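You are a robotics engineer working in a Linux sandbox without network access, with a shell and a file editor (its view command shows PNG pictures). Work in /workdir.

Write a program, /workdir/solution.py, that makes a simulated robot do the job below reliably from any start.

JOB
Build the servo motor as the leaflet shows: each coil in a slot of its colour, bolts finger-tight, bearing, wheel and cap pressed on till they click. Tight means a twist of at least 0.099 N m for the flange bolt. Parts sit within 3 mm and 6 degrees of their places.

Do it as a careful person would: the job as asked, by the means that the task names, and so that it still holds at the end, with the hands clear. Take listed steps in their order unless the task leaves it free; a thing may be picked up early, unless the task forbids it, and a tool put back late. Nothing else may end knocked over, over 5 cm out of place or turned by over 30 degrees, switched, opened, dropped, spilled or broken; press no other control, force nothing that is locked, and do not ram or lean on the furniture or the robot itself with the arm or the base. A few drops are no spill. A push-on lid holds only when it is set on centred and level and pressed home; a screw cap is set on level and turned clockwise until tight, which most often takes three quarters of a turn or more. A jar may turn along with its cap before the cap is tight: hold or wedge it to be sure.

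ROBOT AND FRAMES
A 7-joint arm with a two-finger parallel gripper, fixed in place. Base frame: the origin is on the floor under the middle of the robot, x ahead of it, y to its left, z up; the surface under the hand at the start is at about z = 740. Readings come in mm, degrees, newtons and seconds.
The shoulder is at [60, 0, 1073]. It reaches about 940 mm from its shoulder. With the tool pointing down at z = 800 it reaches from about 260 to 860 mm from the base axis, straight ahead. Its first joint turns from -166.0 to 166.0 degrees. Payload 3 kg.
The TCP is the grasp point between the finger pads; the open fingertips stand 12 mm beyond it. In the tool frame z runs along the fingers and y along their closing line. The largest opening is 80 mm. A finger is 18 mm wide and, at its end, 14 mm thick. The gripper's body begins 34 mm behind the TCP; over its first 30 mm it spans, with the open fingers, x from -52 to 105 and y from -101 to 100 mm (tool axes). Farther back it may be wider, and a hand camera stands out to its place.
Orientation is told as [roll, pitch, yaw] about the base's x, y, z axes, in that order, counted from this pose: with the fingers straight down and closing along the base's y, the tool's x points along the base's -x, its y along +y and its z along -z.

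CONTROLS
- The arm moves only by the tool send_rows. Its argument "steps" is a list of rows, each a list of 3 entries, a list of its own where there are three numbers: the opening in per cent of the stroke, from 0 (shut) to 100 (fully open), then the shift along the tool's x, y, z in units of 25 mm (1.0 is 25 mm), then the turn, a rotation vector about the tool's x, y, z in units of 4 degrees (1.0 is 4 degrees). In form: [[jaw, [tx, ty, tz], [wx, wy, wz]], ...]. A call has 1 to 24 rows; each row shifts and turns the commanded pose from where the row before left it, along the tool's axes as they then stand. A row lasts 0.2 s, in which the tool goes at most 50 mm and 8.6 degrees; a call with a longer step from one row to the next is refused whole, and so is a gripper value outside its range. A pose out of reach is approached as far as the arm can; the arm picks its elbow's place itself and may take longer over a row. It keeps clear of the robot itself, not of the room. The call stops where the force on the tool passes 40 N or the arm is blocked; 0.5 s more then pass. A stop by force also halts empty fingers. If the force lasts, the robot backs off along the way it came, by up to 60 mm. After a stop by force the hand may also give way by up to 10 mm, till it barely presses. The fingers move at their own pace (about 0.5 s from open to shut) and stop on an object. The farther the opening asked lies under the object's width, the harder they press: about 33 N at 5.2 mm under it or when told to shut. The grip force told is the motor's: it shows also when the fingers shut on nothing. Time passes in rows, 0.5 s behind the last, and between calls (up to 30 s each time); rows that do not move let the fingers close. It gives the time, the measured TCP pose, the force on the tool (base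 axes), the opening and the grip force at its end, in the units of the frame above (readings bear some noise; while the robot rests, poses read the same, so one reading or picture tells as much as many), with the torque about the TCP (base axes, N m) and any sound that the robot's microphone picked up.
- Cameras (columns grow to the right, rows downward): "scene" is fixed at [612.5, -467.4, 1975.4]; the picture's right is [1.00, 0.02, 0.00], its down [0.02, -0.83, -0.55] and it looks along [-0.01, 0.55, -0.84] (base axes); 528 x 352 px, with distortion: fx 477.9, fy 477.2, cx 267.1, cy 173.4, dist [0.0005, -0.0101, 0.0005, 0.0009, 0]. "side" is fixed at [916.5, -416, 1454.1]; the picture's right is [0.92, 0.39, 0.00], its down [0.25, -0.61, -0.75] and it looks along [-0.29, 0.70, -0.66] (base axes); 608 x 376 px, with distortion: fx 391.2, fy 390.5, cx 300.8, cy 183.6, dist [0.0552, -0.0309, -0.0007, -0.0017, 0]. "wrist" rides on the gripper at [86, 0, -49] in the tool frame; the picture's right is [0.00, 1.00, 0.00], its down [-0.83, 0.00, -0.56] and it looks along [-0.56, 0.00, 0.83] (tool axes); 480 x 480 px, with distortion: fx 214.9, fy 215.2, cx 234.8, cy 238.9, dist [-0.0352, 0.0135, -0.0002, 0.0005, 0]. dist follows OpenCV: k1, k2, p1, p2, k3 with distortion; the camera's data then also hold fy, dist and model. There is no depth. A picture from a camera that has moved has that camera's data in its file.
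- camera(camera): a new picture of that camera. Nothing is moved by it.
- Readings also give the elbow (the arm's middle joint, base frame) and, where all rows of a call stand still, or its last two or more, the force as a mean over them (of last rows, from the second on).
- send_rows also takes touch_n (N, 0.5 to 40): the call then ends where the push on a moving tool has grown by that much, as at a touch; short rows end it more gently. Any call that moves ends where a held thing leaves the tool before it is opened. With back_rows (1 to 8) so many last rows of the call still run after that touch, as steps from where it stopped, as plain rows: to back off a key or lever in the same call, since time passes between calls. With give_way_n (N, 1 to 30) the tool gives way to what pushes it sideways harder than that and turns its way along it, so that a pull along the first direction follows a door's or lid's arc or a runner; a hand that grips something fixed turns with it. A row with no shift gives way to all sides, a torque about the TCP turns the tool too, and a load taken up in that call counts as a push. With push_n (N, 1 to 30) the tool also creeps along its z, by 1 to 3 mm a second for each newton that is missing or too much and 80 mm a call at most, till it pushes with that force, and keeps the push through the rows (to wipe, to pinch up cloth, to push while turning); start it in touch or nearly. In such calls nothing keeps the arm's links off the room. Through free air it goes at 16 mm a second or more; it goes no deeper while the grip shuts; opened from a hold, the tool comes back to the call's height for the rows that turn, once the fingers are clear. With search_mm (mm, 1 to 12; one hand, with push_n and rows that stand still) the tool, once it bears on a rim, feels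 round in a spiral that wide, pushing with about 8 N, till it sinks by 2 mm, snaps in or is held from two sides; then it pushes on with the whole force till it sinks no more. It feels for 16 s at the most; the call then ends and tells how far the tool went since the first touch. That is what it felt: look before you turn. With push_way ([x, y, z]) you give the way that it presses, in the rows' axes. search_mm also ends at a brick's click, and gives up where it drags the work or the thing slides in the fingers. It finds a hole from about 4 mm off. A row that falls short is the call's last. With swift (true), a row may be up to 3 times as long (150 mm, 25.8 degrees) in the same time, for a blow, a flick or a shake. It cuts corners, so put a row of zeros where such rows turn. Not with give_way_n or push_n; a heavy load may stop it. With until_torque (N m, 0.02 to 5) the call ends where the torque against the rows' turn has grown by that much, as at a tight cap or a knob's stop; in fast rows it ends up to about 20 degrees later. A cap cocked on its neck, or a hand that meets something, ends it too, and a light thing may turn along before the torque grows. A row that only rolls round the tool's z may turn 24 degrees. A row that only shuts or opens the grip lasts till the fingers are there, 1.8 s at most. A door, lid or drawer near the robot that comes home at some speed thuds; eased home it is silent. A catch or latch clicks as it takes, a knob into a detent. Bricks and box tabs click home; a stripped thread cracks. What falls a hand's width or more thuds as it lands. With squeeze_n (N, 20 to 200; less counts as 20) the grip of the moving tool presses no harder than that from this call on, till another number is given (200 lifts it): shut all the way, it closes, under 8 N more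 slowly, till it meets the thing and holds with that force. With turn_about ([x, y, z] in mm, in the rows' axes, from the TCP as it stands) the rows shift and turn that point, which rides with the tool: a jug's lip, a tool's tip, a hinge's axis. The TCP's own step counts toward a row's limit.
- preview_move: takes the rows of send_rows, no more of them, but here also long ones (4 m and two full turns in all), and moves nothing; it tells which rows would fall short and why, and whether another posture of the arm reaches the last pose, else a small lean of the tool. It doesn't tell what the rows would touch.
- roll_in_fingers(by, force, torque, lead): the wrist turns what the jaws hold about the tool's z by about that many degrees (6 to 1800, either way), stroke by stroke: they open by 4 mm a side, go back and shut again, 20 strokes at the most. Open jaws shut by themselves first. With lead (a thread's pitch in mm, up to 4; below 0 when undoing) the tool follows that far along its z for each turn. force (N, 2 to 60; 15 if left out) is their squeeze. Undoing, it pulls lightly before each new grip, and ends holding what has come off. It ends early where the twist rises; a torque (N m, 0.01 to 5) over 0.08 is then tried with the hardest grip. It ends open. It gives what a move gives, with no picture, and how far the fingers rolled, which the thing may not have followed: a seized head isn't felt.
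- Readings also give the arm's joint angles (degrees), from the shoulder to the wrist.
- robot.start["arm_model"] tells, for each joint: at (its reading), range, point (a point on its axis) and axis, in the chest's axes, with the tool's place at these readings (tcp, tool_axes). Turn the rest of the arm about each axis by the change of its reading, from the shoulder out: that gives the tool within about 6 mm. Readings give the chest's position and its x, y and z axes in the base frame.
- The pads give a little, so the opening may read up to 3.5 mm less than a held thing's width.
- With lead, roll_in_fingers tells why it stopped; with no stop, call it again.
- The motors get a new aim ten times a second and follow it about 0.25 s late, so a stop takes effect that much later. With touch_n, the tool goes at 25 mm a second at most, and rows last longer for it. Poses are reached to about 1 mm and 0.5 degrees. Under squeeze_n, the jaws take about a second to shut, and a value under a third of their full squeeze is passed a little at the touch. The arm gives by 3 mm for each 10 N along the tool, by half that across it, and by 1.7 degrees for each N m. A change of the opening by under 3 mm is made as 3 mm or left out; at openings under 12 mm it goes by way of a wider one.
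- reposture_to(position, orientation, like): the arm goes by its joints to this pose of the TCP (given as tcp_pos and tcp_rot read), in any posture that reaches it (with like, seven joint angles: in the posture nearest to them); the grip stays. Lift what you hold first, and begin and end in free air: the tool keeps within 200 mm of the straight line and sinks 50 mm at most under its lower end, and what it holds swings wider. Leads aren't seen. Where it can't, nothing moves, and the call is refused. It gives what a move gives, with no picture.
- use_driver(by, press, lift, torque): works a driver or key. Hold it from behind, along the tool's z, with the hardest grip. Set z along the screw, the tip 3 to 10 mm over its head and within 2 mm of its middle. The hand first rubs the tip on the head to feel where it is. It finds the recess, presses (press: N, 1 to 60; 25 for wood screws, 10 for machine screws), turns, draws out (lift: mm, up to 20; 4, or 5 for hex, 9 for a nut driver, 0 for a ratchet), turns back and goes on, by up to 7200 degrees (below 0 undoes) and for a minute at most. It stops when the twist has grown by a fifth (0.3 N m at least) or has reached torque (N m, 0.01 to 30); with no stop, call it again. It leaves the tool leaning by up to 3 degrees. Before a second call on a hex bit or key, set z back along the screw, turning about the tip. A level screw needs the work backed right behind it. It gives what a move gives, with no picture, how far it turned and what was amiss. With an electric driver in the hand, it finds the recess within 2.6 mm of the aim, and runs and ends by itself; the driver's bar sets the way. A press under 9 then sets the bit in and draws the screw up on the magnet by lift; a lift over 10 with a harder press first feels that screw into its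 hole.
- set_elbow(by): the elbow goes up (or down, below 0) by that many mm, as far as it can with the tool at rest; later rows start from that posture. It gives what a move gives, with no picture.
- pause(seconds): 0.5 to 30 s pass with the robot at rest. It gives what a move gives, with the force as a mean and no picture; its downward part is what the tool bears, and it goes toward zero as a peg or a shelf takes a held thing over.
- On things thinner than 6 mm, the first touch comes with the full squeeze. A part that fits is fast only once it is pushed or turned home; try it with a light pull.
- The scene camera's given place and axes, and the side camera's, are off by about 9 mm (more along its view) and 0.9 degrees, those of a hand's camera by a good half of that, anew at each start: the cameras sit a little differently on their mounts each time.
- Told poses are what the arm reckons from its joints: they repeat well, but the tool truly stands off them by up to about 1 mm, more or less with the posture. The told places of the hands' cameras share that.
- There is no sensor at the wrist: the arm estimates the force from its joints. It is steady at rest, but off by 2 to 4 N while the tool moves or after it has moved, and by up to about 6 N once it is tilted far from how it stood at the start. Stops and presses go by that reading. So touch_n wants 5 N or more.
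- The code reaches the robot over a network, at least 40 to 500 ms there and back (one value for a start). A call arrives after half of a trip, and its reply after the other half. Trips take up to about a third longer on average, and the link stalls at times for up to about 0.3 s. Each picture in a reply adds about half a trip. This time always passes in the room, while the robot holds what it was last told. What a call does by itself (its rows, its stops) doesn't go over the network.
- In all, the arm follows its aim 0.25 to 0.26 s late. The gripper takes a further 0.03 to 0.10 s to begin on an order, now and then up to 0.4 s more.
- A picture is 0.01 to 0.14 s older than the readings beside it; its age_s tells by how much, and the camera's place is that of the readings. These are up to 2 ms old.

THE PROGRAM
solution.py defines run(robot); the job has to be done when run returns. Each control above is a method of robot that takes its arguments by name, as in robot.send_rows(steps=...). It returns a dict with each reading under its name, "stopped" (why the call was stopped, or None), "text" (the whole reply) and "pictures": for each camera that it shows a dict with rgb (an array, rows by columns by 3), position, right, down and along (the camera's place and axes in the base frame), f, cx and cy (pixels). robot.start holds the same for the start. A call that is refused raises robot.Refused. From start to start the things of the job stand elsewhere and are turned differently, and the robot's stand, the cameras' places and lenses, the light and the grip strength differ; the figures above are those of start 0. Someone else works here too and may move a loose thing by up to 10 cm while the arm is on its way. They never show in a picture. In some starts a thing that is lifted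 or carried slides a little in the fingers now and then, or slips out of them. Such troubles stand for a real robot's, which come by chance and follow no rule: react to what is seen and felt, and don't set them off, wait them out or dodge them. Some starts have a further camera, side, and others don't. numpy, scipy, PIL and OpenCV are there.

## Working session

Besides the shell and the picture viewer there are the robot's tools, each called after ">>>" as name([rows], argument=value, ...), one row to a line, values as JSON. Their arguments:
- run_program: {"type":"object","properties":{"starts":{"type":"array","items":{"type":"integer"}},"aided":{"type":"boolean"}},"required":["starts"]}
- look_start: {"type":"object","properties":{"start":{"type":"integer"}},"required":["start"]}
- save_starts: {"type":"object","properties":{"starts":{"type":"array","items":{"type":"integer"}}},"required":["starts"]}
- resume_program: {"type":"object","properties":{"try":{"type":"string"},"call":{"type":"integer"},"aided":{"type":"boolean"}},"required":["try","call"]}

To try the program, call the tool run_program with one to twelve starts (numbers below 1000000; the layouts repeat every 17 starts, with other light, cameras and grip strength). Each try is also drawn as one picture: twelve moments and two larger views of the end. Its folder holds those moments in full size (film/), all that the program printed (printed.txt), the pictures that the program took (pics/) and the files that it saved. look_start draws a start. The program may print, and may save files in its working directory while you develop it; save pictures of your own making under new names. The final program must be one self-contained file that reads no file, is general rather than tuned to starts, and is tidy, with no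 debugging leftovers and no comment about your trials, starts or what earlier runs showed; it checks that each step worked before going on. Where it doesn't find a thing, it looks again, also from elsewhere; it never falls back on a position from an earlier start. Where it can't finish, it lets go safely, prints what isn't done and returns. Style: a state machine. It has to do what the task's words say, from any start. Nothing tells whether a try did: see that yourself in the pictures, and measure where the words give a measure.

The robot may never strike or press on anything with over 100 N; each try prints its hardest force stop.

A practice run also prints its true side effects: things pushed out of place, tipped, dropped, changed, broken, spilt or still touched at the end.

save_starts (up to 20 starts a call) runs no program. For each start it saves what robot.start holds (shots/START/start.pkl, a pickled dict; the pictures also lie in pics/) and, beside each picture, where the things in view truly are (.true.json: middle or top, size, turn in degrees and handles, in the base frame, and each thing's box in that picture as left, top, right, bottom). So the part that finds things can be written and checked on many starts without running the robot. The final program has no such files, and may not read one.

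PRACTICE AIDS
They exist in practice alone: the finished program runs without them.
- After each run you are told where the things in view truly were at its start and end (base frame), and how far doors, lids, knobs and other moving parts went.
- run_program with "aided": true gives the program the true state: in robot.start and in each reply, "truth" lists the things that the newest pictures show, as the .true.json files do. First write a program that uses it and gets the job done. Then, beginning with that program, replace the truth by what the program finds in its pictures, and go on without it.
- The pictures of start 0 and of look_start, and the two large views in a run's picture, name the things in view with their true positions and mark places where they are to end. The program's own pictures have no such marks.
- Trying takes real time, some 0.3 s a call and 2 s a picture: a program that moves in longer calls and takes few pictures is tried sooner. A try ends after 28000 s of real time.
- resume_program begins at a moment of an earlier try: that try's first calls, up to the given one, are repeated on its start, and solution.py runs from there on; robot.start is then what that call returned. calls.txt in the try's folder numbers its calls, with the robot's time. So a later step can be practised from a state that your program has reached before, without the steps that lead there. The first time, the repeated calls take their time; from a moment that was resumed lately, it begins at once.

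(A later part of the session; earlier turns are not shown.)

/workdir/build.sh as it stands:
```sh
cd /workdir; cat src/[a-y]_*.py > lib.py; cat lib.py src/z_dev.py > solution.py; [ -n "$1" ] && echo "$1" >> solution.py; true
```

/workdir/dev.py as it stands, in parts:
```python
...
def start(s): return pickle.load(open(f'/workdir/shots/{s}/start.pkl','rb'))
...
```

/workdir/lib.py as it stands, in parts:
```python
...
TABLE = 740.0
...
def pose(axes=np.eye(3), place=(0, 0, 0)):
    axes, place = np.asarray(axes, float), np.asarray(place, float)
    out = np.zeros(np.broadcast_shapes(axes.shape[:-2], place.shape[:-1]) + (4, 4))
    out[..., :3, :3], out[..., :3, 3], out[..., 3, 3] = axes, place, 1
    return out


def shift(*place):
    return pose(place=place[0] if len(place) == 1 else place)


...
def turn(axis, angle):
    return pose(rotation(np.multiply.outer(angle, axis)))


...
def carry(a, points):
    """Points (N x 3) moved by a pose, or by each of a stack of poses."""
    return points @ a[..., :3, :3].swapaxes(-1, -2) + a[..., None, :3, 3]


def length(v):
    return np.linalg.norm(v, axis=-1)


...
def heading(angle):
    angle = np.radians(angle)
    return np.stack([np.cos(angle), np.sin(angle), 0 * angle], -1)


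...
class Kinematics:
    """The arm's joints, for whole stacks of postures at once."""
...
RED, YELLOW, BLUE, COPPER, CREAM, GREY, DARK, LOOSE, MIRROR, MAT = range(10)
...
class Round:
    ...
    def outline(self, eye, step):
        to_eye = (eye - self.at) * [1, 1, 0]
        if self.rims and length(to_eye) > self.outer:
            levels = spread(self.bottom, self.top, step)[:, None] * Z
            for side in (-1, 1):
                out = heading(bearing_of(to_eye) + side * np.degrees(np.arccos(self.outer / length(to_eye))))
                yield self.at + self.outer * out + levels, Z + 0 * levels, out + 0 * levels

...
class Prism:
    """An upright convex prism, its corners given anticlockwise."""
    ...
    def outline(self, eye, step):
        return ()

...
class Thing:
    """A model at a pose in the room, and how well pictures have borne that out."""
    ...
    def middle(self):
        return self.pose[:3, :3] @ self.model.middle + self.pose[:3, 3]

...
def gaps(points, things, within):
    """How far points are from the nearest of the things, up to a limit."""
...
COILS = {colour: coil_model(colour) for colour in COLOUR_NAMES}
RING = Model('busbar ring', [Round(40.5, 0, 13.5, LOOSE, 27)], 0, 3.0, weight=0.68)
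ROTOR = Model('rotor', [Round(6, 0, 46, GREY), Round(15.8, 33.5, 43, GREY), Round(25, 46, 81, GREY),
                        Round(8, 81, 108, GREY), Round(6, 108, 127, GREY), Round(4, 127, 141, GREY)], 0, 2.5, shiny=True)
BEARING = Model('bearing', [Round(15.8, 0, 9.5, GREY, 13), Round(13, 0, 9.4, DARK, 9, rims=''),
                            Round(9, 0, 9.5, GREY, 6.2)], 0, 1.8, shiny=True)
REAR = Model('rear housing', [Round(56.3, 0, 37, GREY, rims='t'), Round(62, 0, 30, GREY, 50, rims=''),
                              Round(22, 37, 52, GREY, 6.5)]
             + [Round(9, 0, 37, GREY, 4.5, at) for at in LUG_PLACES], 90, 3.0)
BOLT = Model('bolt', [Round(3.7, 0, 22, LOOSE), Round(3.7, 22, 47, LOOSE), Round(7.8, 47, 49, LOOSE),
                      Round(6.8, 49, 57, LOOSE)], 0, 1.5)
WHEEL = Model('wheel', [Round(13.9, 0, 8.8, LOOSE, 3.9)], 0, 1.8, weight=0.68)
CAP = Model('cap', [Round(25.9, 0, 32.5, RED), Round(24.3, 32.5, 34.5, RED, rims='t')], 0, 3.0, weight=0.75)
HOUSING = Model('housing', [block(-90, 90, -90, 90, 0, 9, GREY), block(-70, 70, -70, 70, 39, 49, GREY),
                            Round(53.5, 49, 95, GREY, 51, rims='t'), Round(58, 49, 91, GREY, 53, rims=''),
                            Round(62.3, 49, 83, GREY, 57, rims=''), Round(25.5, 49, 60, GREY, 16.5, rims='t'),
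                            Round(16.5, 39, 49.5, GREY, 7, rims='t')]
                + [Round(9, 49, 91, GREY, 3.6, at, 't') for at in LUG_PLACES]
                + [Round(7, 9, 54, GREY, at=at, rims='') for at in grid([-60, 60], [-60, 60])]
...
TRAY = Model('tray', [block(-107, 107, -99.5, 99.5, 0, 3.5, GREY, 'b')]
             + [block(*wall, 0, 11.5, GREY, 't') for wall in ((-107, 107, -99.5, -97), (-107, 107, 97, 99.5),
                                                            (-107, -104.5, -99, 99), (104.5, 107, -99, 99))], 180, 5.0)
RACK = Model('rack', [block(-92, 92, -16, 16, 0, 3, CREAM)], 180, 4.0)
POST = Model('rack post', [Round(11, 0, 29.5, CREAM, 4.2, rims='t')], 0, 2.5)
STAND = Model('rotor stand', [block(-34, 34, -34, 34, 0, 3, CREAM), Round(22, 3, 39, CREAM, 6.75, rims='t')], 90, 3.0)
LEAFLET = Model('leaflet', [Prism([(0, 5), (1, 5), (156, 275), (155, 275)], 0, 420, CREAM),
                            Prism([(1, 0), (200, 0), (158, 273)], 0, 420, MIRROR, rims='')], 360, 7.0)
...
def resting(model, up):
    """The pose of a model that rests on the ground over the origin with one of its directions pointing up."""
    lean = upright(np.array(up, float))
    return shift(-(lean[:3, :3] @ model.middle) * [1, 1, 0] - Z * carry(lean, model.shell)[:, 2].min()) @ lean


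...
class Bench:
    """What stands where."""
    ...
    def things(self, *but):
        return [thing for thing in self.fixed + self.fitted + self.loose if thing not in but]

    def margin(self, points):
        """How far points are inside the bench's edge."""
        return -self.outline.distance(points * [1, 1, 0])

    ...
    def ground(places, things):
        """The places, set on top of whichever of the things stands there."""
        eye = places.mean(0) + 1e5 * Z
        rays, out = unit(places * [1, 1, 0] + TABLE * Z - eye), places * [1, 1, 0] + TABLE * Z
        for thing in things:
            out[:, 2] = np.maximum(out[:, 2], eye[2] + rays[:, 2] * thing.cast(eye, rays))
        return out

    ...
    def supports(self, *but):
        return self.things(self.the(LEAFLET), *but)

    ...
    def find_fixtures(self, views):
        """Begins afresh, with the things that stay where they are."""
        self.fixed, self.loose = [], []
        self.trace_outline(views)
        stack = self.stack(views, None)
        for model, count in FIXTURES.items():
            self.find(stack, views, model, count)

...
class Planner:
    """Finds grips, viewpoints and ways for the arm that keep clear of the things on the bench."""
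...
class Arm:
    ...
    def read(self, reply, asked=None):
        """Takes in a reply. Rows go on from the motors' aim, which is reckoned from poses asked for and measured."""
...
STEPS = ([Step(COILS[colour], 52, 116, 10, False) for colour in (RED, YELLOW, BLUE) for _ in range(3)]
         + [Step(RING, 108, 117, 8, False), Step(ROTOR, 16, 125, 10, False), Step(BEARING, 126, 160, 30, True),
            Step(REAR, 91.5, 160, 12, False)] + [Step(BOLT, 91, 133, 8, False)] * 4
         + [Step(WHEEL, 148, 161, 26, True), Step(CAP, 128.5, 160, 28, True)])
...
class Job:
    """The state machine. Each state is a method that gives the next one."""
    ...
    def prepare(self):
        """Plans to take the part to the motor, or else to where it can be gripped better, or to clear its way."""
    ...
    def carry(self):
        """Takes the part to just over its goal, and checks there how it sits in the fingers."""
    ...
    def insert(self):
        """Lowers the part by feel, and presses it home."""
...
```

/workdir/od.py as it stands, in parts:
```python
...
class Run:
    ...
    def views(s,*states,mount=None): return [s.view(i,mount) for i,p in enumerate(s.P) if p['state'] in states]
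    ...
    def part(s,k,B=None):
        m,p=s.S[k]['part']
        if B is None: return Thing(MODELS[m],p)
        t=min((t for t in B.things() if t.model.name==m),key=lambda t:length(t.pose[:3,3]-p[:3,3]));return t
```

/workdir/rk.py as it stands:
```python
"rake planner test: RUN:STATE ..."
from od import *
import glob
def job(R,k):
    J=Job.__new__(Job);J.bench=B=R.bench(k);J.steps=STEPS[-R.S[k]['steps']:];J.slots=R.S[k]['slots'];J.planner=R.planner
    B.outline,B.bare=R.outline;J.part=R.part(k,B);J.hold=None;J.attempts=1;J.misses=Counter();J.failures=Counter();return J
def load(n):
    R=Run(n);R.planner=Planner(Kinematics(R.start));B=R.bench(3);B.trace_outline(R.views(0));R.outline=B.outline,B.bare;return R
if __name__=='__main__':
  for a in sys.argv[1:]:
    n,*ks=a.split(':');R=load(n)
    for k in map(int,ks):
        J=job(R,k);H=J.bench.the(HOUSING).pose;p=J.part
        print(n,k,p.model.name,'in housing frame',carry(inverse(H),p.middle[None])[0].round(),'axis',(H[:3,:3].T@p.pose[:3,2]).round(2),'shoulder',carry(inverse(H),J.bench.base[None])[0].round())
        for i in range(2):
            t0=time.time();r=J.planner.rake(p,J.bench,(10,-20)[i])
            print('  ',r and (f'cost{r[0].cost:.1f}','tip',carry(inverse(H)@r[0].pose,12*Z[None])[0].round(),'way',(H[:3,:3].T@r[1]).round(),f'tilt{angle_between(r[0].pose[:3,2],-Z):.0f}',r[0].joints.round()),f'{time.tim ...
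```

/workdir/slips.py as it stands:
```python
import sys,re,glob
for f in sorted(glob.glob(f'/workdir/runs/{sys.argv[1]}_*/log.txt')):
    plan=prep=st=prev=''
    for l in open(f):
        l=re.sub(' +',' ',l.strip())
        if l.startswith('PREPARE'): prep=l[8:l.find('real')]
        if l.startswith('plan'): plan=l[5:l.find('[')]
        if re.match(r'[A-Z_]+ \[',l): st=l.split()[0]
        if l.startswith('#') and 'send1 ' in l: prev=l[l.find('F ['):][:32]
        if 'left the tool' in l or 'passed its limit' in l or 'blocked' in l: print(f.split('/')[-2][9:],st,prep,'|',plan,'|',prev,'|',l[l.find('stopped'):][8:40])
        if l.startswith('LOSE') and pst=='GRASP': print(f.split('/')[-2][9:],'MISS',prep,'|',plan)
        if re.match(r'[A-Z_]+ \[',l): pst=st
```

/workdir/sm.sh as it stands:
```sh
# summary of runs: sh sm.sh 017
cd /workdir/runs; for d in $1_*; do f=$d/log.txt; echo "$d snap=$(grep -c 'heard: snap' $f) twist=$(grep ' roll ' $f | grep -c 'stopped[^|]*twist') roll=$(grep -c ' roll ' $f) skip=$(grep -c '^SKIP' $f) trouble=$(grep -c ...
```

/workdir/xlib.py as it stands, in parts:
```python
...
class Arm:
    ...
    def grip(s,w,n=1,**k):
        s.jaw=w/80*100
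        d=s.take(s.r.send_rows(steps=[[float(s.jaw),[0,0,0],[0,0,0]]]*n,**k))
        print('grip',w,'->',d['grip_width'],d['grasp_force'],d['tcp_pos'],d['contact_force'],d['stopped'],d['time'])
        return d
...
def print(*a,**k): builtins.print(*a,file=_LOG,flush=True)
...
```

```bash
cd /workdir && cat > mk.py <<'EOF'
"small copies of run states for the planner stress test"
from rk import *
out={}
for n in '018_start102 017_start86 017_start87 017_start88 018_start106 014_start73 017_start91 018_start109 018_start110 018_start111 017_start95 018_start113 012_start12 012_start13 012_start14 012_start15 017_start101'.split():
    R=load(n);k=[k for k,S in enumerate(R.S) if S['name']=='study'][-1]
    B=Bench(R.planner.kinematics.shoulder*[1,1,0]+TABLE*Z);B.find_fixtures(R.views(k-1,k))
    F=[(t.model.name,t.pose,t.score) for t in B.fixed];S={}
    for s in R.S:
        if s['name']=='prepare' and s['steps'] and s['part'][0]==STEPS[-s['steps']].model.name: S.setdefault(s['steps'],dict(s,fixed=F))
    out[int(n.split('start')[1])%17]=dict(start={k:v for k,v in R.start.items() if k not in('pictures','truth')},S=S,corners=B.outline.corners[:,:2],bare=B.bare)
    print(n,len(S),[(m[:5],p[:2,3].round().tolist()) for m,p,s in F[:5]],flush=True)
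pickle.dump(out,open('states.pkl','wb'))
EOF
timeout 575 python3 mk.py; cat > st.py <<'EOF'
"planner stress test: parts dropped or moved near where they stood. args: seed, minutes"
import sys,time,pickle;sys.path.insert(0,'/workdir')
from lib import *
np.set_printoptions(suppress=True,linewidth=200,precision=2)
D=pickle.load(open('states.pkl','rb'));M={m.name:m for m in [HOUSING,LEAFLET,TRAY,RACK,POST,STAND,REAR,CAP,RING,ROTOR,BEARING,WHEEL,BOLT,*COILS.values()]}
def case(seed):
    r=np.random.default_rng(seed);L=seed%17;d=D[L]
    kind=r.choice(['coil','rotor','bolt','other'],p=[.4,.15,.25,.2])
    n=r.choice([k for k in dict(coil=range(11,20),rotor=[9],bolt=range(3,7),other=[1,2,7,8,10])[kind] if k in d['S']] or [19]);S=d['S'][n]
    J=Job.__new__(Job);J.planner=Planner(Kinematics(d['start']));J.bench=B=Bench(J.planner.kinematics.shoulder*[1,1,0]+TABLE*Z)
    B.outline,B.bare=Prism(d['corners'],-1e4,1e4,MAT),d['bare']
    for k in('fixed','loose','fitted'): setattr(B,k,[Thing(M[m],p,c) for m,p,c in S[k]])
    J.steps=STEPS[-n:];J.slots=S['slots'];J.hold=None;J.failures,J.misses=Counter(),Counter()
    J.part=p=min((t for t in B.loose if t.model.name==S['part'][0]),key=lambda t:length(t.pose[:3,3]-S['part'][1][:3,3]));m=p.model;c=p.middle
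    ups=[(1,0,.08)] if m is BOLT else [X] if m is ROTOR else [Z,Z,X] if m is CAP else [Z,X,-X,-X,(.29,1,0),(.29,-1,0)] if m in COILS.values() else [Z]
    up=ups[r.integers(len(ups))]
    for i in range(300):
        at=c*[1,1,0]+heading(r.uniform(0,360))*r.uniform(10,100)+TABLE*Z
        at=B.ground(at[None],B.supports(*B.loose))[0]
        p.pose=shift(at)@turn(Z,r.uniform(0,360))@resting(m,up)
        if at[2]<TABLE+5 and B.margin(at[None])[0]>25 and gaps(carry(p.pose,m.shell),B.things(p),5.).min()>-.3: break
    return J,f'{seed} L{L} {m.name} up{np.array(up)} {p.middle.round()}'
if __name__=='__main__':
  t0=time.time();seed=int(sys.argv[1])
  while time.time()-t0<60*float(sys.argv[2]):
    J,text=case(seed);seed+=1;p=J.part;way=[];ok=False
    for J.attempts in range(1,9):
        J.part=p;r=J.prepare().__name__
        if r=='inspect': way.append('N:'+J.part.model.name[:4]);r=J.prepare().__name__
        if r=='rake': J.part.pose=shift(J.stroke[1])@J.part.pose;way.append(f'rake{length(J.stroke[1]):.0f}');J.failures.pop(J.part,0)
        elif r=='approach':
            P=J.plan;way.append(f'{"HOME" if J.target.home else "move"}(w{P.grip.width:.0f} g{P.grip.cost:.0f} p{P.pick.cost:.0f})');J.part.pose=P.goal;J.planner.uses[round(P.grip.width)]+=1
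            if J.target.home: ok=True;break
        else: way.append(r)
    print('ok  ' if ok else 'FAIL',text,*way,flush=True)
EOF
timeout 100 python3 st.py 0 1
```

```text
018_start102 19 [('housi', [601.0, 318.0]), ('leafl', [619.0, 680.0]), ('tray', [375.0, 474.0]), ('rack', [488.0, 205.0]), ('rotor', [774.0, 251.0])]
017_start86 19 [('housi', [530.0, 389.0]), ('leafl', [499.0, 751.0]), ('tray', [309.0, 530.0]), ('rack', [417.0, 275.0]), ('rotor', [704.0, 322.0])]
017_start87 19 [('housi', [460.0, 389.0]), ('leafl', [449.0, 726.0]), ('tray', [233.0, 544.0]), ('rack', [347.0, 276.0]), ('rotor', [633.0, 321.0])]
017_start88 19 [('housi', [389.0, 459.0]), ('leafl', [313.0, 876.0]), ('tray', [170.0, 614.0]), ('rack', [276.0, 347.0]), ('rotor', [562.0, 392.0])]
018_start106 19 [('housi', [650.0, -150.0]), ('leafl', [889.0, 73.0]), ('tray', [600.0, 119.0]), ('rack', [490.0, -151.0]), ('rotor', [725.0, -320.0])]
014_start73 19 [('housi', [650.0, -199.0]), ('leafl', [868.0, 183.0]), ('tray', [599.0, 70.0]), ('rack', [489.0, -200.0]), ('rotor', [725.0, -369.0])]
017_start91 19 [('housi', [318.0, 460.0]), ('leafl', [289.0, 763.0]), ('tray', [92.0, 615.0]), ('rack', [205.0, 347.0]), ('rotor', [491.0, 393.0])]
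018_start109 19 [('housi', [459.0, 460.0]), ('leafl', [457.0, 777.0]), ('tray', [234.0, 615.0]), ('rack', [346.0, 347.0]), ('rotor', [633.0, 393.0])]
018_start110 19 [('housi', [460.0, 317.0]), ('leafl', [351.0, 759.0]), ('tray', [229.0, 490.0]), ('rack', [347.0, 205.0]), ('rotor', [633.0, 250.0])]
018_start111 19 [('housi', [459.0, 460.0]), ('leafl', [450.0, 780.0]), ('tray', [243.0, 612.0]), ('rack', [346.0, 347.0]), ('rotor', [633.0, 392.0])]
017_start95 19 [('housi', [460.0, 390.0]), ('leafl', [387.0, 773.0]), ('tray', [234.0, 545.0]), ('rack', [347.0, 277.0]), ('rotor', [633.0, 323.0])]
018_start113 19 [('housi', [530.0, 389.0]), ('leafl', [569.0, 750.0]), ('tray', [305.0, 544.0]), ('rack', [417.0, 276.0]), ('rotor', [704.0, 321.0])]Traceback (most recent call last):
  File "/workdir/mk.py", line 5, in <module>
    R=load(n);k=[k for k,S in enumerate(R.S) if S['name']=='study'][-1]
  File "/workdir/rk.py", line 8, in load
    R=Run(n);R.planner=Planner(Kinematics(R.start));B=R.bench(3);B.trace_outline(R.views(0));R.outline=B.outline,B.bare;return R
  File "/workdir/od.py", line 53, in __init__
    s.D=pickle.load(open(f'/workdir/runs/{name}/log.pkl','rb'));s.S=s.D['states'];s.P=s.D['pics'];s.start=s.D['start']
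                    ~~~~^^^^^^^^^^^^^^^^^^^^^^^^^^^^^^^^^^^^^^
FileNotFoundError: [Errno 2] No such file or directory: '/workdir/runs/012_start12/log.pkl'
Traceback (most recent call last):
  File "/workdir/st.py", line 5, in <module>
    D=pickle.load(open('states.pkl','rb'));M={m.name:m for m in [HOUSING,LEAFLET,TRAY,RACK,POST,STAND,REAR,CAP,RING,ROTOR,BEARING,WHEEL,BOLT,*COILS.values()]}
                  ~~~~^^^^^^^^^^^^^^^^^^^
FileNotFoundError: [Errno 2] No such file or directory: 'states.pkl'
```

```bash
cd /workdir && python3 - <<'EOF'
s=open('mk.py').read()
s=s.replace(" 012_start12","").replace(".split():",".split()[int(sys.argv[1])::2]:").replace("open('states.pkl'","open(f'/tmp/states{sys.argv[1]}.pkl'").replace("    print(n,len(S),[(m[:5],p[:2,3].round().tolist()) for m,p,s in F[:5]],flush=True)\n","    print(n,len(S),end=' ',flush=True)\n")
open('mk.py','w').write(s)
EOF
(timeout 500 python3 mk.py 0 & timeout 500 python3 mk.py 1; wait); python3 -c "
import pickle
D={**pickle.load(open('/tmp/states0.pkl','rb')),**pickle.load(open('/tmp/states1.pkl','rb'))};D[12]=D[11];pickle.dump(D,open('states.pkl','wb'));print(sorted(D))"
```

```text
018_start102 19 017_start86 19 017_start87 19 017_start88 19 014_start73 19 018_start106 19 018_start109 19 017_start91 19 018_start111 19 018_start110 19 018_start113 19 017_start95 19 012_start14 19 012_start13 19 017_start101 19 012_start15 19 [0, 1, 2, 3, 4, 5, 6, 7, 8, 9, 10, 11, 12, 13, 14, 15, 16]
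```

```bash
cd /workdir && sh build.sh "def DEV(J): skip(J)"; (timeout 200 python3 st.py 0 1.5 > /tmp/a.txt 2>&1 & timeout 560 python3 fake.py 7 | tail -3; wait); cat /tmp/a.txt
```

```text
The motor is built.
ok   0 L0 bolt up[1.   0.   0.08] [624. 163. 746.] move(w8 g7 p2) HOME(w8 g2 p1)
ok   1 L1 rotor up[1. 0. 0.] [753. 421. 765.] move(w50 g8 p5) move(w50 g8 p2) HOME(w12 g0 p1)
ok   2 L2 blue coil up[1. 0. 0.] [526. 503. 750.] move(w30 g18 p4) move(w30 g18 p2) HOME(w21 g0 p1)
ok   3 L3 blue coil up[1. 0. 0.] [236. 586. 754.] move(w30 g18 p8) HOME(w21 g0 p1)
ok   4 L4 busbar ring up[0. 0. 1.] [ 726. -515.  747.] HOME(w14 g2 p3)
FAIL 5 L5 cap up[1. 0. 0.] [ 440. -573.  766.] move(w52 g12 p1) move(w52 g12 p1) move(w52 g16 p1) move(w52 g20 p1) move(w52 g24 p1) move(w52 g28 p1) rake83 move(w52 g32 p1)
ok   6 L6 rotor up[1. 0. 0.] [493. 215. 765.] move(w50 g8 p2) HOME(w12 g0 p1)
ok   7 L7 bolt up[1.   0.   0.08] [564.  67. 746.] HOME(w8 g0 p2)
ok   8 L8 blue coil up[ 0.29 -1.    0.  ] [198. 481. 755.] move(w21 g12 p6) HOME(w21 g0 p1)
ok   9 L9 busbar ring up[0. 0. 1.] [553. 326. 747.] HOME(w14 g2 p1)
ok   10 L10 wheel up[0. 0. 1.] [710. 246. 744.] HOME(w28 g0 p1)
ok   11 L11 red coil up[-1. -0. -0.] [162. 607. 750.] move(w61 g22 p6) move(w21 g8 p5) HOME(w21 g0 p1)
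ok   12 L12 red coil up[ 0.29 -1.    0.  ] [271. 498. 755.] move(w21 g8 p21) HOME(w21 g0 p1)
ok   13 L13 busbar ring up[0. 0. 1.] [774. 222. 747.] HOME(w14 g2 p1)
ok   14 L14 bearing up[0. 0. 1.] [600. 533. 745.] HOME(w32 g0 p1)
ok   15 L15 bolt up[1.   0.   0.08] [626. 215. 746.] move(w8 g2 p17) HOME(w8 g2 p2)
ok   16 L16 bolt up[1.   0.   0.08] [336. 257. 746.] move(w57 g9 p3) HOME(w8 g2 p2)
ok   17 L0 cap up[0. 0. 1.] [636.  -3. 757.] HOME(w52 g0 p1)
ok   18 L1 blue coil up[0.29 1.   0.  ] [152. 699. 752.] move(w21 g10 p2) HOME(w21 g0 p1)
ok   19 L2 rotor up[1. 0. 0.] [541. 317. 765.] rake98 move(w50 g8 p7) HOME(w12 g0 p1)
```

```bash
cd /workdir; mkdir -p /tmp/st && cp lib.py st.py states.pkl /tmp/st/ && cd /tmp/st && sed -i "s|sys.path.insert(0,'/workdir')|sys.path.insert(0,'/tmp/st')|" st.py && (OMP_NUM_THREADS=1 OPENBLAS_NUM_THREADS=1 nohup nice -n 19 python3 st.py 20 70 > /tmp/st/out.txt 2>&1 &); sleep 20; ps aux | grep st.py | head -2; free -m
```

```text
agent    10169  0.0  0.0   4320  2684 ?        S    20:02   0:00 grep st.py
               total        used        free      shared  buff/cache   available
Mem:            3984         427        3007          13         786        3557
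Swap:              0           0           0
```

>>> run_program(starts=[119,121,124,131,132,133,134,135], aided=true)

```text
start 119: the program ran to its end; ended at 1987 s after 699 calls; force stops 0; side effects: none; picture: runs/019_start119/film.png
truly, at the start (base frame, mm): red coil middle [539.0, 412.0, 771.0], turned 109.0 degrees; yellow coil middle [359.0, 252.0, 771.0], turned -91.0 degrees; blue coil middle [252.0, 390.0, 771.0], turned 40.0 degrees; red coil middle [353.0, 674.0, 771.0], turned 42.0 degrees; yellow coil middle [536.0, 447.0, 772.0], turned -45.0 degrees; blue coil middle [392.0, 505.0, 774.0], turned 51.0 degrees; red coil middle [223.0, 598.0, 771.0], turned 149.0 degrees; yellow coil middle [527.0, 227.0, 771.0], turned 136.0 degrees; blue coil middle [489.0, 594.0, 771.0], turned -49.0 degrees; servo rotor middle [873.0, 292.0, 810.0], turned -6.0 degrees; busbar ring middle [714.0, 410.0, 747.0], turned 64.0 degrees; rear housing middle [946.0, 93.0, 766.0], turned 6.0 degrees; sealed bearing middle [777.0, 123.0, 745.0], turned -57.0 degrees; flange bolt middle [177.0, 467.0, 746.0], turned -151.0 degrees; flange bolt middle [613.0, 160.0, 746.0], turned -30.0 degrees; flange bolt middle [450.0, 319.0, 746.0], turned 20.0 degrees
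truly, at the end (base frame, mm): red coil middle [598.0, 356.0, 823.0], turned 95.0 degrees; yellow coil middle [591.0, 282.0, 823.0], turned -106.0 degrees; blue coil middle [623.0, 349.0, 823.0], turned 55.0 degrees; red coil middle [635.0, 303.0, 823.0], turned -25.0 degrees; yellow coil middle [637.0, 328.0, 823.0], turned 15.0 degrees; blue coil middle [617.0, 284.0, 823.0], turned -65.0 degrees; red coil middle [571.0, 297.0, 823.0], turned -145.0 degrees; yellow coil middle [575.0, 345.0, 823.0], turned 134.0 degrees; blue coil middle [564.0, 321.0, 823.0], turned 175.0 degrees; servo rotor middle [601.0, 318.0, 826.0], turned 9.0 degrees; busbar ring middle [602.0, 319.0, 855.0], turned 71.0 degrees; rear housing middle [601.0, 318.0, 858.0], turned -45.0 degrees; sealed bearing middle [601.0, 318.0, 871.0], turned -36.0 degrees; flange bolt middle [667.0, 318.0, 851.0], turned -104.0 degrees; flange bolt middle [535.0, 318.0, 851.0], turned -2.0 degrees; flange bolt middle [601.0, 384.0, 851.0], turned 99.0 degrees
The motor is built.

start 121: the program ran to its end; ended at 1673 s after 579 calls; force stops 0; side effects: none; picture: runs/019_start121/film.png
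truly, at the start (base frame, mm): red coil middle [504.0, 600.0, 771.0], turned 173.0 degrees; yellow coil middle [267.0, 306.0, 771.0], turned 122.0 degrees; blue coil middle [129.0, 650.0, 771.0], turned -26.0 degrees; red coil middle [183.0, 483.0, 774.0], turned 156.0 degrees; yellow coil middle [351.0, 631.0, 751.0], turned -58.0 degrees; blue coil middle [387.0, 249.0, 774.0], turned 42.0 degrees; red coil middle [448.0, 543.0, 771.0], turned -82.0 degrees; yellow coil middle [116.0, 427.0, 771.0], turned 63.0 degrees; blue coil middle [519.0, 520.0, 771.0], turned 30.0 degrees; servo rotor middle [598.0, 366.0, 810.0], turned -36.0 degrees; busbar ring middle [512.0, 238.0, 747.0], turned -128.0 degrees; rear housing middle [848.0, 165.0, 766.0], turned 54.0 degrees; sealed bearing middle [704.0, 356.0, 745.0], turned -133.0 degrees; flange bolt middle [445.0, 125.0, 746.0], turned -167.0 degrees; flange bolt middle [412.0, 189.0, 746.0], turned 122.0 degrees; flange bolt middle [223.0, 363.0, 746.0], turned -109.0 degrees
truly, at the end (base frame, mm): red coil middle [494.0, 373.0, 823.0], turned -25.0 degrees; yellow coil middle [433.0, 415.0, 823.0], turned 135.0 degrees; blue coil middle [476.0, 355.0, 823.0], turned -65.0 degrees; red coil middle [456.0, 426.0, 823.0], turned 95.0 degrees; yellow coil middle [450.0, 353.0, 823.0], turned -105.0 degrees; blue coil middle [481.0, 419.0, 823.0], turned 55.0 degrees; red coil middle [429.0, 368.0, 823.0], turned -145.0 degrees; yellow coil middle [496.0, 399.0, 823.0], turned 15.0 degrees; blue coil middle [422.0, 392.0, 823.0], turned 175.0 degrees; servo rotor middle [459.0, 389.0, 826.0], turned -33.0 degrees; busbar ring middle [459.0, 388.0, 855.0], turned -155.0 degrees; rear housing middle [459.0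, 389.0, 858.0], turned 135.0 degrees; flange bolt middle [460.0, 323.0, 851.0], turned -66.0 degrees; flange bolt middle [394.0, 389.0, 851.0], turned -60.0 degrees; flange bolt middle [526.0, 389.0, 851.0], turned -77.0 degrees; flange bolt middle [460.0, 455.0, 851.0], turned 94.0 degrees
The motor is built.

start 124: the program ran to its end; ended at 1586 s after 568 calls; force stops 0; side effects: none; picture: runs/019_start124/film.png
truly, at the start (base frame, mm): red coil middle [529.0, -24.0, 774.0], turned -90.0 degrees; yellow coil middle [461.0, 156.0, 771.0], turned -89.0 degrees; blue coil middle [813.0, 92.0, 771.0], turned 179.0 degrees; red coil middle [659.0, 218.0, 771.0], turned 68.0 degrees; yellow coil middle [810.0, -87.0, 771.0], turned 79.0 degrees; blue coil middle [540.0, -227.0, 771.0], turned 82.0 degrees; red coil middle [437.0, -13.0, 771.0], turned 179.0 degrees; yellow coil middle [590.0, 145.0, 774.0], turned 178.0 degrees; blue coil middle [662.0, -77.0, 771.0], turned -90.0 degrees; servo rotor middle [798.0, -203.0, 810.0], turned 101.0 degrees; busbar ring middle [836.0, -330.0, 747.0], turned -131.0 degrees; rear housing middle [623.0, -520.0, 766.0], turned -46.0 degrees; sealed bearing middle [468.0, -371.0, 745.0], turned 36.0 degrees; flange bolt middle [560.0, -75.0, 746.0], turned 111.0 degrees; flange bolt middle [498.0, -445.0, 746.0], turned 180.0 degrees; flange bolt middle [485.0, -59.0, 746.0], turned 53.0 degrees
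truly, at the end (base frame, mm): red coil middle [663.0, -235.0, 823.0], turned -70.0 degrees; yellow coil middle [617.0, -218.0, 823.0], turned -150.0 degrees; blue coil middle [687.0, -193.0, 823.0], turned 9.0 degrees; red coil middle [674.0, -171.0, 823.0], turned 49.0 degrees; yellow coil middle [682.0, -219.0, 823.0], turned -29.0 degrees; blue coil middle [626.0, -171.0, 823.0], turned 130.0 degrees; red coil middle [613.0, -193.0, 823.0], turned 170.0 degrees; yellow coil middle [650.0, -163.0, 823.0], turned 89.0 degrees; blue coil middle [637.0, -235.0, 823.0], turned -109.0 degrees; servo rotor middle [650.0, -200.0, 826.0], turned 114.0 degrees; busbar ring middle [651.0, -200.0, 855.0], turned -126.0 degrees; rear housing middle [650.0, -200.0, 858.0], turned 0.0 degrees; sealed bearing middle [650.0, -200.0, 871.0], turned 54.0 degrees; flange bolt middle [697.0, -153.0, 851.0], turned 43.0 degrees; flange bolt middle [697.0, -247.0, 851.0], turned -144.0 degrees; flange bolt middle [603.0, -247.0, 851.0], turned -154.0 degrees
The motor is built.

start 131: the program ran to its end; ended at 1568 s after 536 calls; force stops 1, the hardest at 40 N; side effects: none; picture: runs/019_start131/film.png
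truly, at the start (base frame, mm): red coil middle [75.0, 740.0, 771.0], turned 21.0 degrees; yellow coil middle [317.0, 528.0, 771.0], turned 140.0 degrees; blue coil middle [292.0, 732.0, 771.0], turned 20.0 degrees; red coil middle [355.0, 509.0, 771.0], turned 96.0 degrees; yellow coil middle [196.0, 373.0, 771.0], turned -59.0 degrees; blue coil middle [290.0, 458.0, 771.0], turned 158.0 degrees; red coil middle [306.0, 648.0, 771.0], turned -42.0 degrees; yellow coil middle [153.0, 516.0, 774.0], turned -1.0 degrees; blue coil middle [170.0, 563.0, 774.0], turned 54.0 degrees; servo rotor middle [525.0, 390.0, 810.0], turned -170.0 degrees; busbar ring middle [443.0, 256.0, 747.0], turned -114.0 degrees; rear housing middle [735.0, 123.0, 766.0], turned 165.0 degrees; sealed bearing middle [654.0, 295.0, 745.0], turned 70.0 degrees; flange bolt middle [287.0, 201.0, 746.0], turned 129.0 degrees; flange bolt middle [67.0, 437.0, 746.0], turned -154.0 degrees; flange bolt middle [561.0, 180.0, 746.0], turned 146.0 degrees
truly, at the end (base frame, mm): red coil middle [358.0, 367.0, 823.0], turned -144.0 degrees; yellow coil middle [363.0, 416.0, 823.0], turned 135.0 degrees; blue coil middle [405.0, 355.0, 823.0], turned -65.0 degrees; red coil middle [386.0, 426.0, 823.0], turned 96.0 degrees; yellow coil middle [379.0, 353.0, 823.0], turned -105.0 degrees; blue coil middle [352.0, 392.0, 823.0], turned 174.0 degrees; red coil middle [422.0, 373.0, 823.0], turned -24.0 degrees; yellow coil middle [425.0, 399.0, 823.0], turned 15.0 degrees; blue coil middle [410.0, 420.0, 823.0], turned 56.0 degrees; servo rotor middle [389.0, 389.0, 826.0], turned -162.0 degrees; busbar ring middle [388.0, 388.0, 855.0], turned -104.0 degrees; rear housing middle [389.0, 389.0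, 858.0], turned -135.0 degrees; sealed bearing middle [389.0, 389.0, 871.0], turned 92.0 degrees; flange bolt middle [389.0, 323.0, 851.0], turned -65.0 degrees; flange bolt middle [455.0, 389.0, 851.0], turned -52.0 degrees; flange bolt middle [389.0, 455.0, 851.0], turned 95.0 degrees
The motor is built.

start 132: the program ran to its end; ended at 1995 s after 680 calls; force stops 0; side effects: none; picture: runs/019_start132/film.png
truly, at the start (base frame, mm): red coil middle [370.0, 471.0, 771.0], turned 137.0 degrees; yellow coil middle [244.0, 433.0, 774.0], turned 19.0 degrees; blue coil middle [514.0, 512.0, 771.0], turned -84.0 degrees; red coil middle [147.0, 406.0, 771.0], turned -40.0 degrees; yellow coil middle [397.0, 580.0, 771.0], turned 11.0 degrees; blue coil middle [199.0, 352.0, 771.0], turned 73.0 degrees; red coil middle [261.0, 773.0, 771.0], turned 131.0 degrees; yellow coil middle [289.0, 377.0, 771.0], turned 36.0 degrees; blue coil middle [225.0, 525.0, 774.0], turned 109.0 degrees; servo rotor middle [779.0, 369.0, 810.0], turned -31.0 degrees; busbar ring middle [761.0, 254.0, 747.0], turned 38.0 degrees; rear housing middle [670.0, 121.0, 766.0], turned -91.0 degrees; sealed bearing middle [400.0, 157.0, 745.0], turned -152.0 degrees; flange bolt middle [453.0, 230.0, 746.0], turned 129.0 degrees; flange bolt middle [244.0, 302.0, 746.0], turned -149.0 degrees; flange bolt middle [551.0, 452.0, 751.0], turned 13.0 degrees
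truly, at the end (base frame, mm): red coil middle [456.0, 426.0, 823.0], turned 95.0 degrees; yellow coil middle [450.0, 353.0, 823.0], turned -104.0 degrees; blue coil middle [422.0, 392.0, 823.0], turned 174.0 degrees; red coil middle [429.0, 368.0, 823.0], turned -145.0 degrees; yellow coil middle [433.0, 416.0, 823.0], turned 134.0 degrees; blue coil middle [481.0, 420.0, 823.0], turned 55.0 degrees; red coil middle [494.0, 373.0, 823.0], turned -25.0 degrees; yellow coil middle [496.0, 399.0, 823.0], turned 16.0 degrees; blue coil middle [476.0, 355.0, 823.0], turned -65.0 degrees; servo rotor middle [459.0, 389.0, 826.0], turned -1.0 degrees; busbar ring middle [459.0, 389.0, 855.0], turned 67.0 degrees; rear housing middle [459.0, 389.0, 858.0], turned -45.0 degrees; sealed bearing middle [459.0, 389.0, 871.0], turned -127.0 degrees; flange bolt middle [460.0, 323.0, 851.0], turned -123.0 degrees; flange bolt middle [526.0, 389.0, 851.0], turned -88.0 degrees; flange bolt middle [460.0, 455.0, 851.0], turned 12.0 degrees
The motor is built.

start 133: the program ran to its end; ended at 1577 s after 555 calls; force stops 0; side effects: none; picture: runs/019_start133/film.png
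truly, at the start (base frame, mm): red coil middle [86.0, 478.0, 771.0], turned -90.0 degrees; yellow coil middle [500.0, 586.0, 771.0], turned -64.0 degrees; blue coil middle [204.0, 389.0, 771.0], turned 152.0 degrees; red coil middle [85.0, 612.0, 771.0], turned -52.0 degrees; yellow coil middle [285.0, 480.0, 774.0], turned -27.0 degrees; blue coil middle [370.0, 454.0, 771.0], turned 88.0 degrees; red coil middle [411.0, 628.0, 771.0], turned 156.0 degrees; yellow coil middle [237.0, 541.0, 774.0], turned -53.0 degrees; blue coil middle [427.0, 271.0, 771.0], turned 32.0 degrees; servo rotor middle [638.0, 409.0, 810.0], turned 89.0 degrees; busbar ring middle [483.0, 101.0, 747.0], turned 121.0 degrees; rear housing middle [795.0, 181.0, 766.0], turned -66.0 degrees; sealed bearing middle [537.0, 507.0, 745.0], turned 27.0 degrees; flange bolt middle [528.0, 231.0, 746.0], turned -44.0 degrees; flange bolt middle [151.0, 416.0, 746.0], turned -82.0 degrees; flange bolt middle [618.0, 243.0, 746.0], turned 74.0 degrees
truly, at the end (base frame, mm): red coil middle [429.0, 367.0, 823.0], turned -145.0 degrees; yellow coil middle [433.0, 415.0, 823.0], turned 134.0 degrees; blue coil middle [481.0, 420.0, 823.0], turned 55.0 degrees; red coil middle [457.0, 426.0, 823.0], turned 95.0 degrees; yellow coil middle [449.0, 353.0, 823.0], turned -105.0 degrees; blue coil middle [476.0, 355.0, 823.0], turned -65.0 degrees; red coil middle [494.0, 373.0, 823.0], turned -25.0 degrees; yellow coil middle [496.0, 399.0, 823.0], turned 15.0 degrees; blue coil middle [422.0, 392.0, 823.0], turned 175.0 degrees; servo rotor middle [460.0, 389.0, 826.0], turned 99.0 degrees; busbar ring middle [460.0, 389.0, 855.0], turned 104.0 degrees; rear housing middle [460.0, 389.0,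 858.0], turned -45.0 degrees; sealed bearing middle [460.0, 389.0, 871.0], turned 8.0 degrees; flange bolt middle [394.0, 389.0, 851.0], turned 105.0 degrees; flange bolt middle [460.0, 323.0, 851.0], turned -65.0 degrees; flange bolt middle [460.0, 455.0, 851.0], turned -12.0 degrees
The motor is built.

start 134: the program ran to its end; ended at 1540 s after 530 calls; force stops 1, the hardest at 40 N; side effects: none; picture: runs/019_start134/film.png
truly, at the start (base frame, mm): red coil middle [375.0, 479.0, 774.0], turned 53.0 degrees; yellow coil middle [107.0, 460.0, 771.0], turned -149.0 degrees; blue coil middle [525.0, 485.0, 771.0], turned 112.0 degrees; red coil middle [152.0, 421.0, 771.0], turned -147.0 degrees; yellow coil middle [438.0, 578.0, 771.0], turned -34.0 degrees; blue coil middle [285.0, 278.0, 771.0], turned 82.0 degrees; red coil middle [383.0, 306.0, 771.0], turned 135.0 degrees; yellow coil middle [374.0, 626.0, 771.0], turned 86.0 degrees; blue coil middle [675.0, 375.0, 771.0], turned -142.0 degrees; servo rotor middle [475.0, 202.0, 810.0], turned -40.0 degrees; busbar ring middle [569.0, 147.0, 747.0], turned -140.0 degrees; rear housing middle [857.0, 238.0, 766.0], turned -87.0 degrees; sealed bearing middle [794.0, 28.0, 745.0], turned 167.0 degrees; flange bolt middle [595.0, 464.0, 746.0], turned 129.0 degrees; flange bolt middle [633.0, 204.0, 746.0], turned -170.0 degrees; flange bolt middle [230.0, 352.0, 746.0], turned -69.0 degrees
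truly, at the end (base frame, mm): red coil middle [564.0, 302.0, 823.0], turned -25.0 degrees; yellow coil middle [504.0, 345.0, 823.0], turned 134.0 degrees; blue coil middle [546.0, 284.0, 823.0], turned -65.0 degrees; red coil middle [499.0, 297.0, 823.0], turned -145.0 degrees; yellow coil middle [567.0, 328.0, 823.0], turned 15.0 degrees; blue coil middle [552.0, 349.0, 823.0], turned 56.0 degrees; red coil middle [527.0, 355.0, 823.0], turned 97.0 degrees; yellow coil middle [521.0, 282.0, 823.0], turned -106.0 degrees; blue coil middle [493.0, 321.0, 823.0], turned 175.0 degrees; servo rotor middle [530.0, 318.0, 826.0], turned -35.0 degrees; busbar ring middle [531.0, 317.0, 855.0], turned -122.0 degrees; rear housing middle [530.0, 318.0, 858.0], turned -45.0 degrees; sealed bearing middle [530.0, 318.0, 871.0], turned -157.0 degrees; flange bolt middle [464.0, 318.0, 851.0], turned 99.0 degrees; flange bolt middle [596.0, 318.0, 851.0], turned -77.0 degrees; flange bolt middle [530.0, 252.0, 851.0], turned -78.0 degrees
The motor is built.

start 135: the program ran to its end; ended at 2918 s after 1140 calls; force stops 0; side effects: none; picture: runs/019_start135/film.png
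truly, at the start (base frame, mm): red coil middle [431.0, 587.0, 771.0], turned -51.0 degrees; yellow coil middle [257.0, 503.0, 771.0], turned 99.0 degrees; blue coil middle [332.0, 559.0, 771.0], turned 141.0 degrees; red coil middle [137.0, 408.0, 771.0], turned -93.0 degrees; yellow coil middle [359.0, 662.0, 771.0], turned -92.0 degrees; blue coil middle [166.0, 804.0, 751.0], turned -173.0 degrees; red coil middle [180.0, 361.0, 751.0], turned -68.0 degrees; yellow coil middle [327.0, 347.0, 771.0], turned 19.0 degrees; blue coil middle [39.0, 715.0, 771.0], turned 0.0 degrees; servo rotor middle [599.0, 421.0, 810.0], turned -49.0 degrees; busbar ring middle [450.0, 334.0, 747.0], turned -108.0 degrees; rear housing middle [789.0, 277.0, 766.0], turned -157.0 degrees; sealed bearing middle [379.0, 237.0, 745.0], turned 14.0 degrees; flange bolt middle [302.0, 234.0, 746.0], turned -74.0 degrees; flange bolt middle [92.0, 463.0, 746.0], turned 93.0 degrees; flange bolt middle [508.0, 429.0, 746.0], turned -82.0 degrees
truly, at the end (base frame, mm): red coil middle [423.0, 444.0, 823.0], turned -25.0 degrees; yellow coil middle [362.0, 486.0, 823.0], turned 134.0 degrees; blue coil middle [352.0, 463.0, 823.0], turned 175.0 degrees; red coil middle [137.0, 408.0, 771.0], turned -93.0 degrees; yellow coil middle [379.0, 424.0, 823.0], turned -105.0 degrees; blue coil middle [411.0, 490.0, 823.0], turned 55.0 degrees; red coil middle [180.0, 361.0, 751.0], turned -68.0 degrees; yellow coil middle [425.0, 470.0, 823.0], turned 15.0 degrees; blue coil middle [39.0, 715.0, 771.0], turned 0.0 degrees; servo rotor middle [599.0, 421.0, 810.0], turned -49.0 degrees; busbar ring middle [450.0, 334.0, 747.0], turned -108.0 degrees; rear housing middle [789.0, 277.0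, 766.0], turned -157.0 degrees; sealed bearing middle [379.0, 237.0, 745.0], turned 14.0 degrees; flange bolt middle [302.0, 234.0, 746.0], turned -74.0 degrees; flange bolt middle [92.0, 463.0, 746.0], turned 93.0 degrees; flange bolt middle [508.0, 429.0, 746.0], turned -82.0 degrees
Not done: 1 x blue coil, 1 x busbar ring, 1 x rotor, 1 x bearing, 1 x rear housing, 4 x bolt, 1 x wheel, 1 x cap
```

```bash
cd /workdir; sh sm.sh 019; python3 slips.py 019 | cut -c1-220; grep -c . /tmp/st/out.txt; grep FAIL /tmp/st/out.txt | cut -c1-220
```

```text
019_start119 snap=3 twist=4 roll=11 skip=0 trouble=0 left=0 thud=0 search=2 rake=1 putback=0 push=0 states=271 END t 1986.4 mem 697 cpu 284.716271677
019_start121 snap=3 twist=4 roll=12 skip=0 trouble=0 left=0 thud=0 search=1 rake=0 putback=0 push=0 states=239 END t 1672.5 mem 700 cpu 242.807113437
019_start124 snap=3 twist=4 roll=9 skip=0 trouble=0 left=0 thud=0 search=0 rake=0 putback=1 push=1 states=231 END t 1586.1 mem 664 cpu 212.064504672
019_start131 snap=3 twist=4 roll=12 skip=0 trouble=1 left=1 thud=1 search=1 rake=0 putback=0 push=0 states=219 END t 1568.4 mem 707 cpu 205.661485207
019_start132 snap=3 twist=4 roll=11 skip=0 trouble=2 left=2 thud=1 search=2 rake=0 putback=0 push=0 states=275 END t 1994.9 mem 722 cpu 283.675062889
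019_start133 snap=3 twist=4 roll=11 skip=0 trouble=1 left=1 thud=1 search=1 rake=0 putback=1 push=0 states=229 END t 1577.1 mem 702 cpu 228.256621938
019_start134 snap=3 twist=4 roll=11 skip=0 trouble=0 left=0 thud=0 search=0 rake=0 putback=0 push=0 states=218 END t 1539.7 mem 703 cpu 221.752303835
019_start135 snap=0 twist=0 roll=0 skip=2 trouble=0 left=0 thud=0 search=48 rake=0 putback=0 push=0 states=184 END t 2918.2 mem 694 cpu 1332.418750858
119 MISS [140] busbar ring [713.9 410.2 746.7] yaw33.0 tilt0.0 s0.57  | home=False w13.5 grip0.0 pick2.4/0 open30 place0.5/0 
131 TIGHTEN [172] bolt [561.6 180.3 746.2] yaw-142.4 tilt85.4 s0.28  | home=True w8 grip1.8 pick1.9/22 open24 place6.5/63  | F [ 0.3 -0.4 0.1] w 12.2 |  the force on the tool passed it
131 CARRY [200] cap [572.6 9. 757.3] yaw51.6 tilt0.0 s0.57  | home=True w52 grip0.0 pick0.6/0 open68 place0.9/0  | F [-1.5 -2.2 -0.9] w 51.5 | in row 5: the held thing left th
132 CARRY [4] red coil [147.3 405.3 770.5] yaw-39.1 tilt0.1 s0.72  | home=True w21 grip0.0 pick1.0/0 open37 place2.3/0  | F [-0.8 -0.8 0.3] w 20.3 | in row 9: the held thing left th
132 GRASP [201] bolt [514.2 152.2 746.2] yaw-0.5 tilt85.5 s0.49  | home=True w8 grip1.8 pick3.1/22 open24 place6.5/63  | F [-0.3 0.3 -0.4] w 6.5 | in row 5: the held thing left th
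133 CARRY [182] bolt [596.5 3.6 746.2] yaw-1.8 tilt85.4 s0.36  | home=True w8 grip1.8 pick1.8/22 open24 place6.6/63  | F [ 1.3 -0.5 -0.3] w 6.5 | in row 9: the held thing left th
134 INSERT [84] blue coil [675.3 374.8 770.4] yaw-142.9 tilt0.1 s0.61  | home=True w21 grip0.0 pick6.9/6 open39 place2.7/0  | F [-0.4 0.5 2.1] w 20.2 | in row 8: the force on the tool 
559
FAIL 20 L3 blue coil up[-1. -0. -0.] [100. 497. 750.] choose rake41 rake150 choose rake40 rake44 choose rake41
FAIL 119 L0 rear housing up[0. 0. 1.] [956.  72. 766.] choose choose dismiss choose choose dismiss choose choose
FAIL 158 L5 cap up[1. 0. 0.] [ 516. -573.  766.] move(w52 g12 p1) move(w52 g12 p1) move(w52 g16 p1) move(w52 g20 p1) move(w52 g24 p1) move(w52 g28 p1) rake83 move(w52 g32 p1)
FAIL 174 L4 cap up[1. 0. 0.] [ 654. -456.  766.] move(w52 g12 p1) move(w52 g12 p1) move(w52 g16 p1) move(w52 g20 p1) move(w52 g24 p1) move(w52 g28 p1) rake89 move(w52 g32 p1)
FAIL 179 L9 cap up[1. 0. 0.] [620. 220. 766.] move(w52 g12 p1) move(w52 g12 p1) move(w52 g16 p1) move(w52 g20 p1) move(w52 g24 p1) move(w52 g28 p1) rake141 move(w52 g32 p1)
FAIL 191 L4 cap up[1. 0. 0.] [ 649. -407.  766.] move(w52 g12 p1) move(w52 g12 p1) move(w52 g16 p1) move(w52 g20 p1) move(w52 g24 p1) move(w52 g28 p1) rake89 move(w52 g32 p1)
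FAIL 204 L0 rotor up[1. 0. 0.] [900. 234. 765.] choose rake40 choose N:rear move(w44 g11 p7) dismiss choose choose dismiss
FAIL 241 L3 blue coil up[-1. -0. -0.] [223. 460. 750.] rake40 choose rake53 choose rake51 choose rake40 choose
FAIL 243 L5 rotor up[1. 0. 0.] [ 860. -260.  765.] rake78 choose rake41 rake40 choose rake41 rake40 choose
FAIL 260 L5 cap up[1. 0. 0.] [ 470. -587.  766.] move(w52 g12 p1) move(w52 g12 p1) move(w52 g16 p1) move(w52 g20 p1) move(w52 g24 p1) move(w52 g28 p1) rake83 move(w52 g32 p1)
FAIL 266 L11 blue coil up[-1. -0. -0.] [706. 471. 750.] choose rake40 choose N:roto move(w12 g7 p2) rake61 move(w61 g22 p3) move(w61 g22 p4) move(w21 g8 p4)
FAIL 272 L0 rotor up[1. 0. 0.] [948. 288. 765.] choose choose dismiss choose choose dismiss choose choose
FAIL 310 L4 rotor up[1. 0. 0.] [ 889. -458.  765.] choose choose dismiss choose choose dismiss choose choose
FAIL 326 L3 red coil up[-1. -0. -0.] [488. 592. 750.] rake44 choose rake44 rake40 choose rake40 rake40 choose
FAIL 330 L7 cap up[1. 0. 0.] [542. 593. 766.] choose rake41 choose rake43 rake133 move(w52 g12 p1) move(w52 g12 p1) move(w52 g16 p1)
FAIL 363 L6 cap up[1. 0. 0.] [382. 135. 766.] move(w52 g12 p2) move(w52 g12 p1) move(w52 g16 p1) move(w52 g20 p1) move(w52 g24 p1) move(w52 g28 p1) move(w52 g32 p1) move(w52 g36 p1)
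FAIL 404 L13 yellow coil up[-1. -0. -0.] [280. 386. 750.] rake49 choose rake40 choose rake42 choose rake52 choose
FAIL 409 L1 yellow coil up[-1. -0. -0.] [311. 334. 750.] rake111 choose rake43 rake43 choose rake45 rake46 choose
FAIL 477 L1 cap up[1. 0. 0.] [540. 125. 766.] move(w52 g12 p1) move(w52 g12 p1) move(w52 g16 p1) move(w52 g20 p1) move(w52 g24 p1) move(w52 g28 p1) rake130 move(w52 g32 p1)
```

```bash
cd /workdir && grep "^[A-Z]" runs/019_start135/log.txt | sed 's/ real.*//; s/ yaw.*tilt/ t/' | cut -c1-60 | head -75 | paste - - | expand -t 62
```

```text
SURVEY [0]                                                    STUDY [1]
CHOOSE [2]                                                    INSPECT [3] red coil [430.6 587.5 770.5] t0.0 s0.57
PREPARE [4] red coil [430.3 587.2 770.4] t0.1 s0.68           APPROACH [5] red coil [430.3 587.2 770.4] t0.1 s0.68
GRASP [6] red coil [430.4 587.3 770.4] t0.1 s0.64             CARRY [7] red coil [431.4 588.  829.4] t0.7 s0.64
INSERT [8] red coil [423.3 444.5 907.8] t0.6 s0.64            RELEASE [9] red coil [423.2 444.7 821.5] t0.3 s0.64
CHECK [10] red coil [423.2 444.7 821.5] t0.3 s0.64            ACCEPT [11] red coil [422.8 444.5 822.5] t0.0 s0.46
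CHOOSE [12] red coil [422.8 444.5 822.5] t0.0 s0.46           SEARCH [13]
CHOOSE [14]                                                   SEARCH [15]
CHOOSE [16]                                                   SEARCH [17]
CHOOSE [18]                                                   SEARCH [19]
CHOOSE [20]                                                   SEARCH [21]
CHOOSE [22]                                                   SEARCH [23]
CHOOSE [24]                                                   SEARCH [25]
CHOOSE [26]                                                   SEARCH [27]
CHOOSE [28]                                                   SEARCH [29]
CHOOSE [30]                                                   SEARCH [31]
CHOOSE [32]                                                   SEARCH [33]
CHOOSE [34]                                                   SEARCH [35]
CHOOSE [36]                                                   SEARCH [37]
CHOOSE [38]                                                   SEARCH [39]
CHOOSE [40]                                                   SEARCH [41]
CHOOSE [42]                                                   SEARCH [43]
CHOOSE [44]                                                   SKIP
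CHOOSE [45]                                                   SEARCH [46]
CHOOSE [47]                                                   SEARCH [48]
CHOOSE [49]                                                   SEARCH [50]
CHOOSE [51]                                                   SEARCH [52]
CHOOSE [53]                                                   SEARCH [54]
CHOOSE [55]                                                   SEARCH [56]
CHOOSE [57]                                                   SEARCH [58]
CHOOSE [59]                                                   SEARCH [60]
CHOOSE [61]                                                   SEARCH [62]
CHOOSE [63]                                                   SEARCH [64]
CHOOSE [65]                                                   SEARCH [66]
CHOOSE [67]                                                   SEARCH [68]
CHOOSE [69]                                                   SEARCH [70]
CHOOSE [71]                                                   SEARCH [72]
CHOOSE [73]                                                   
```

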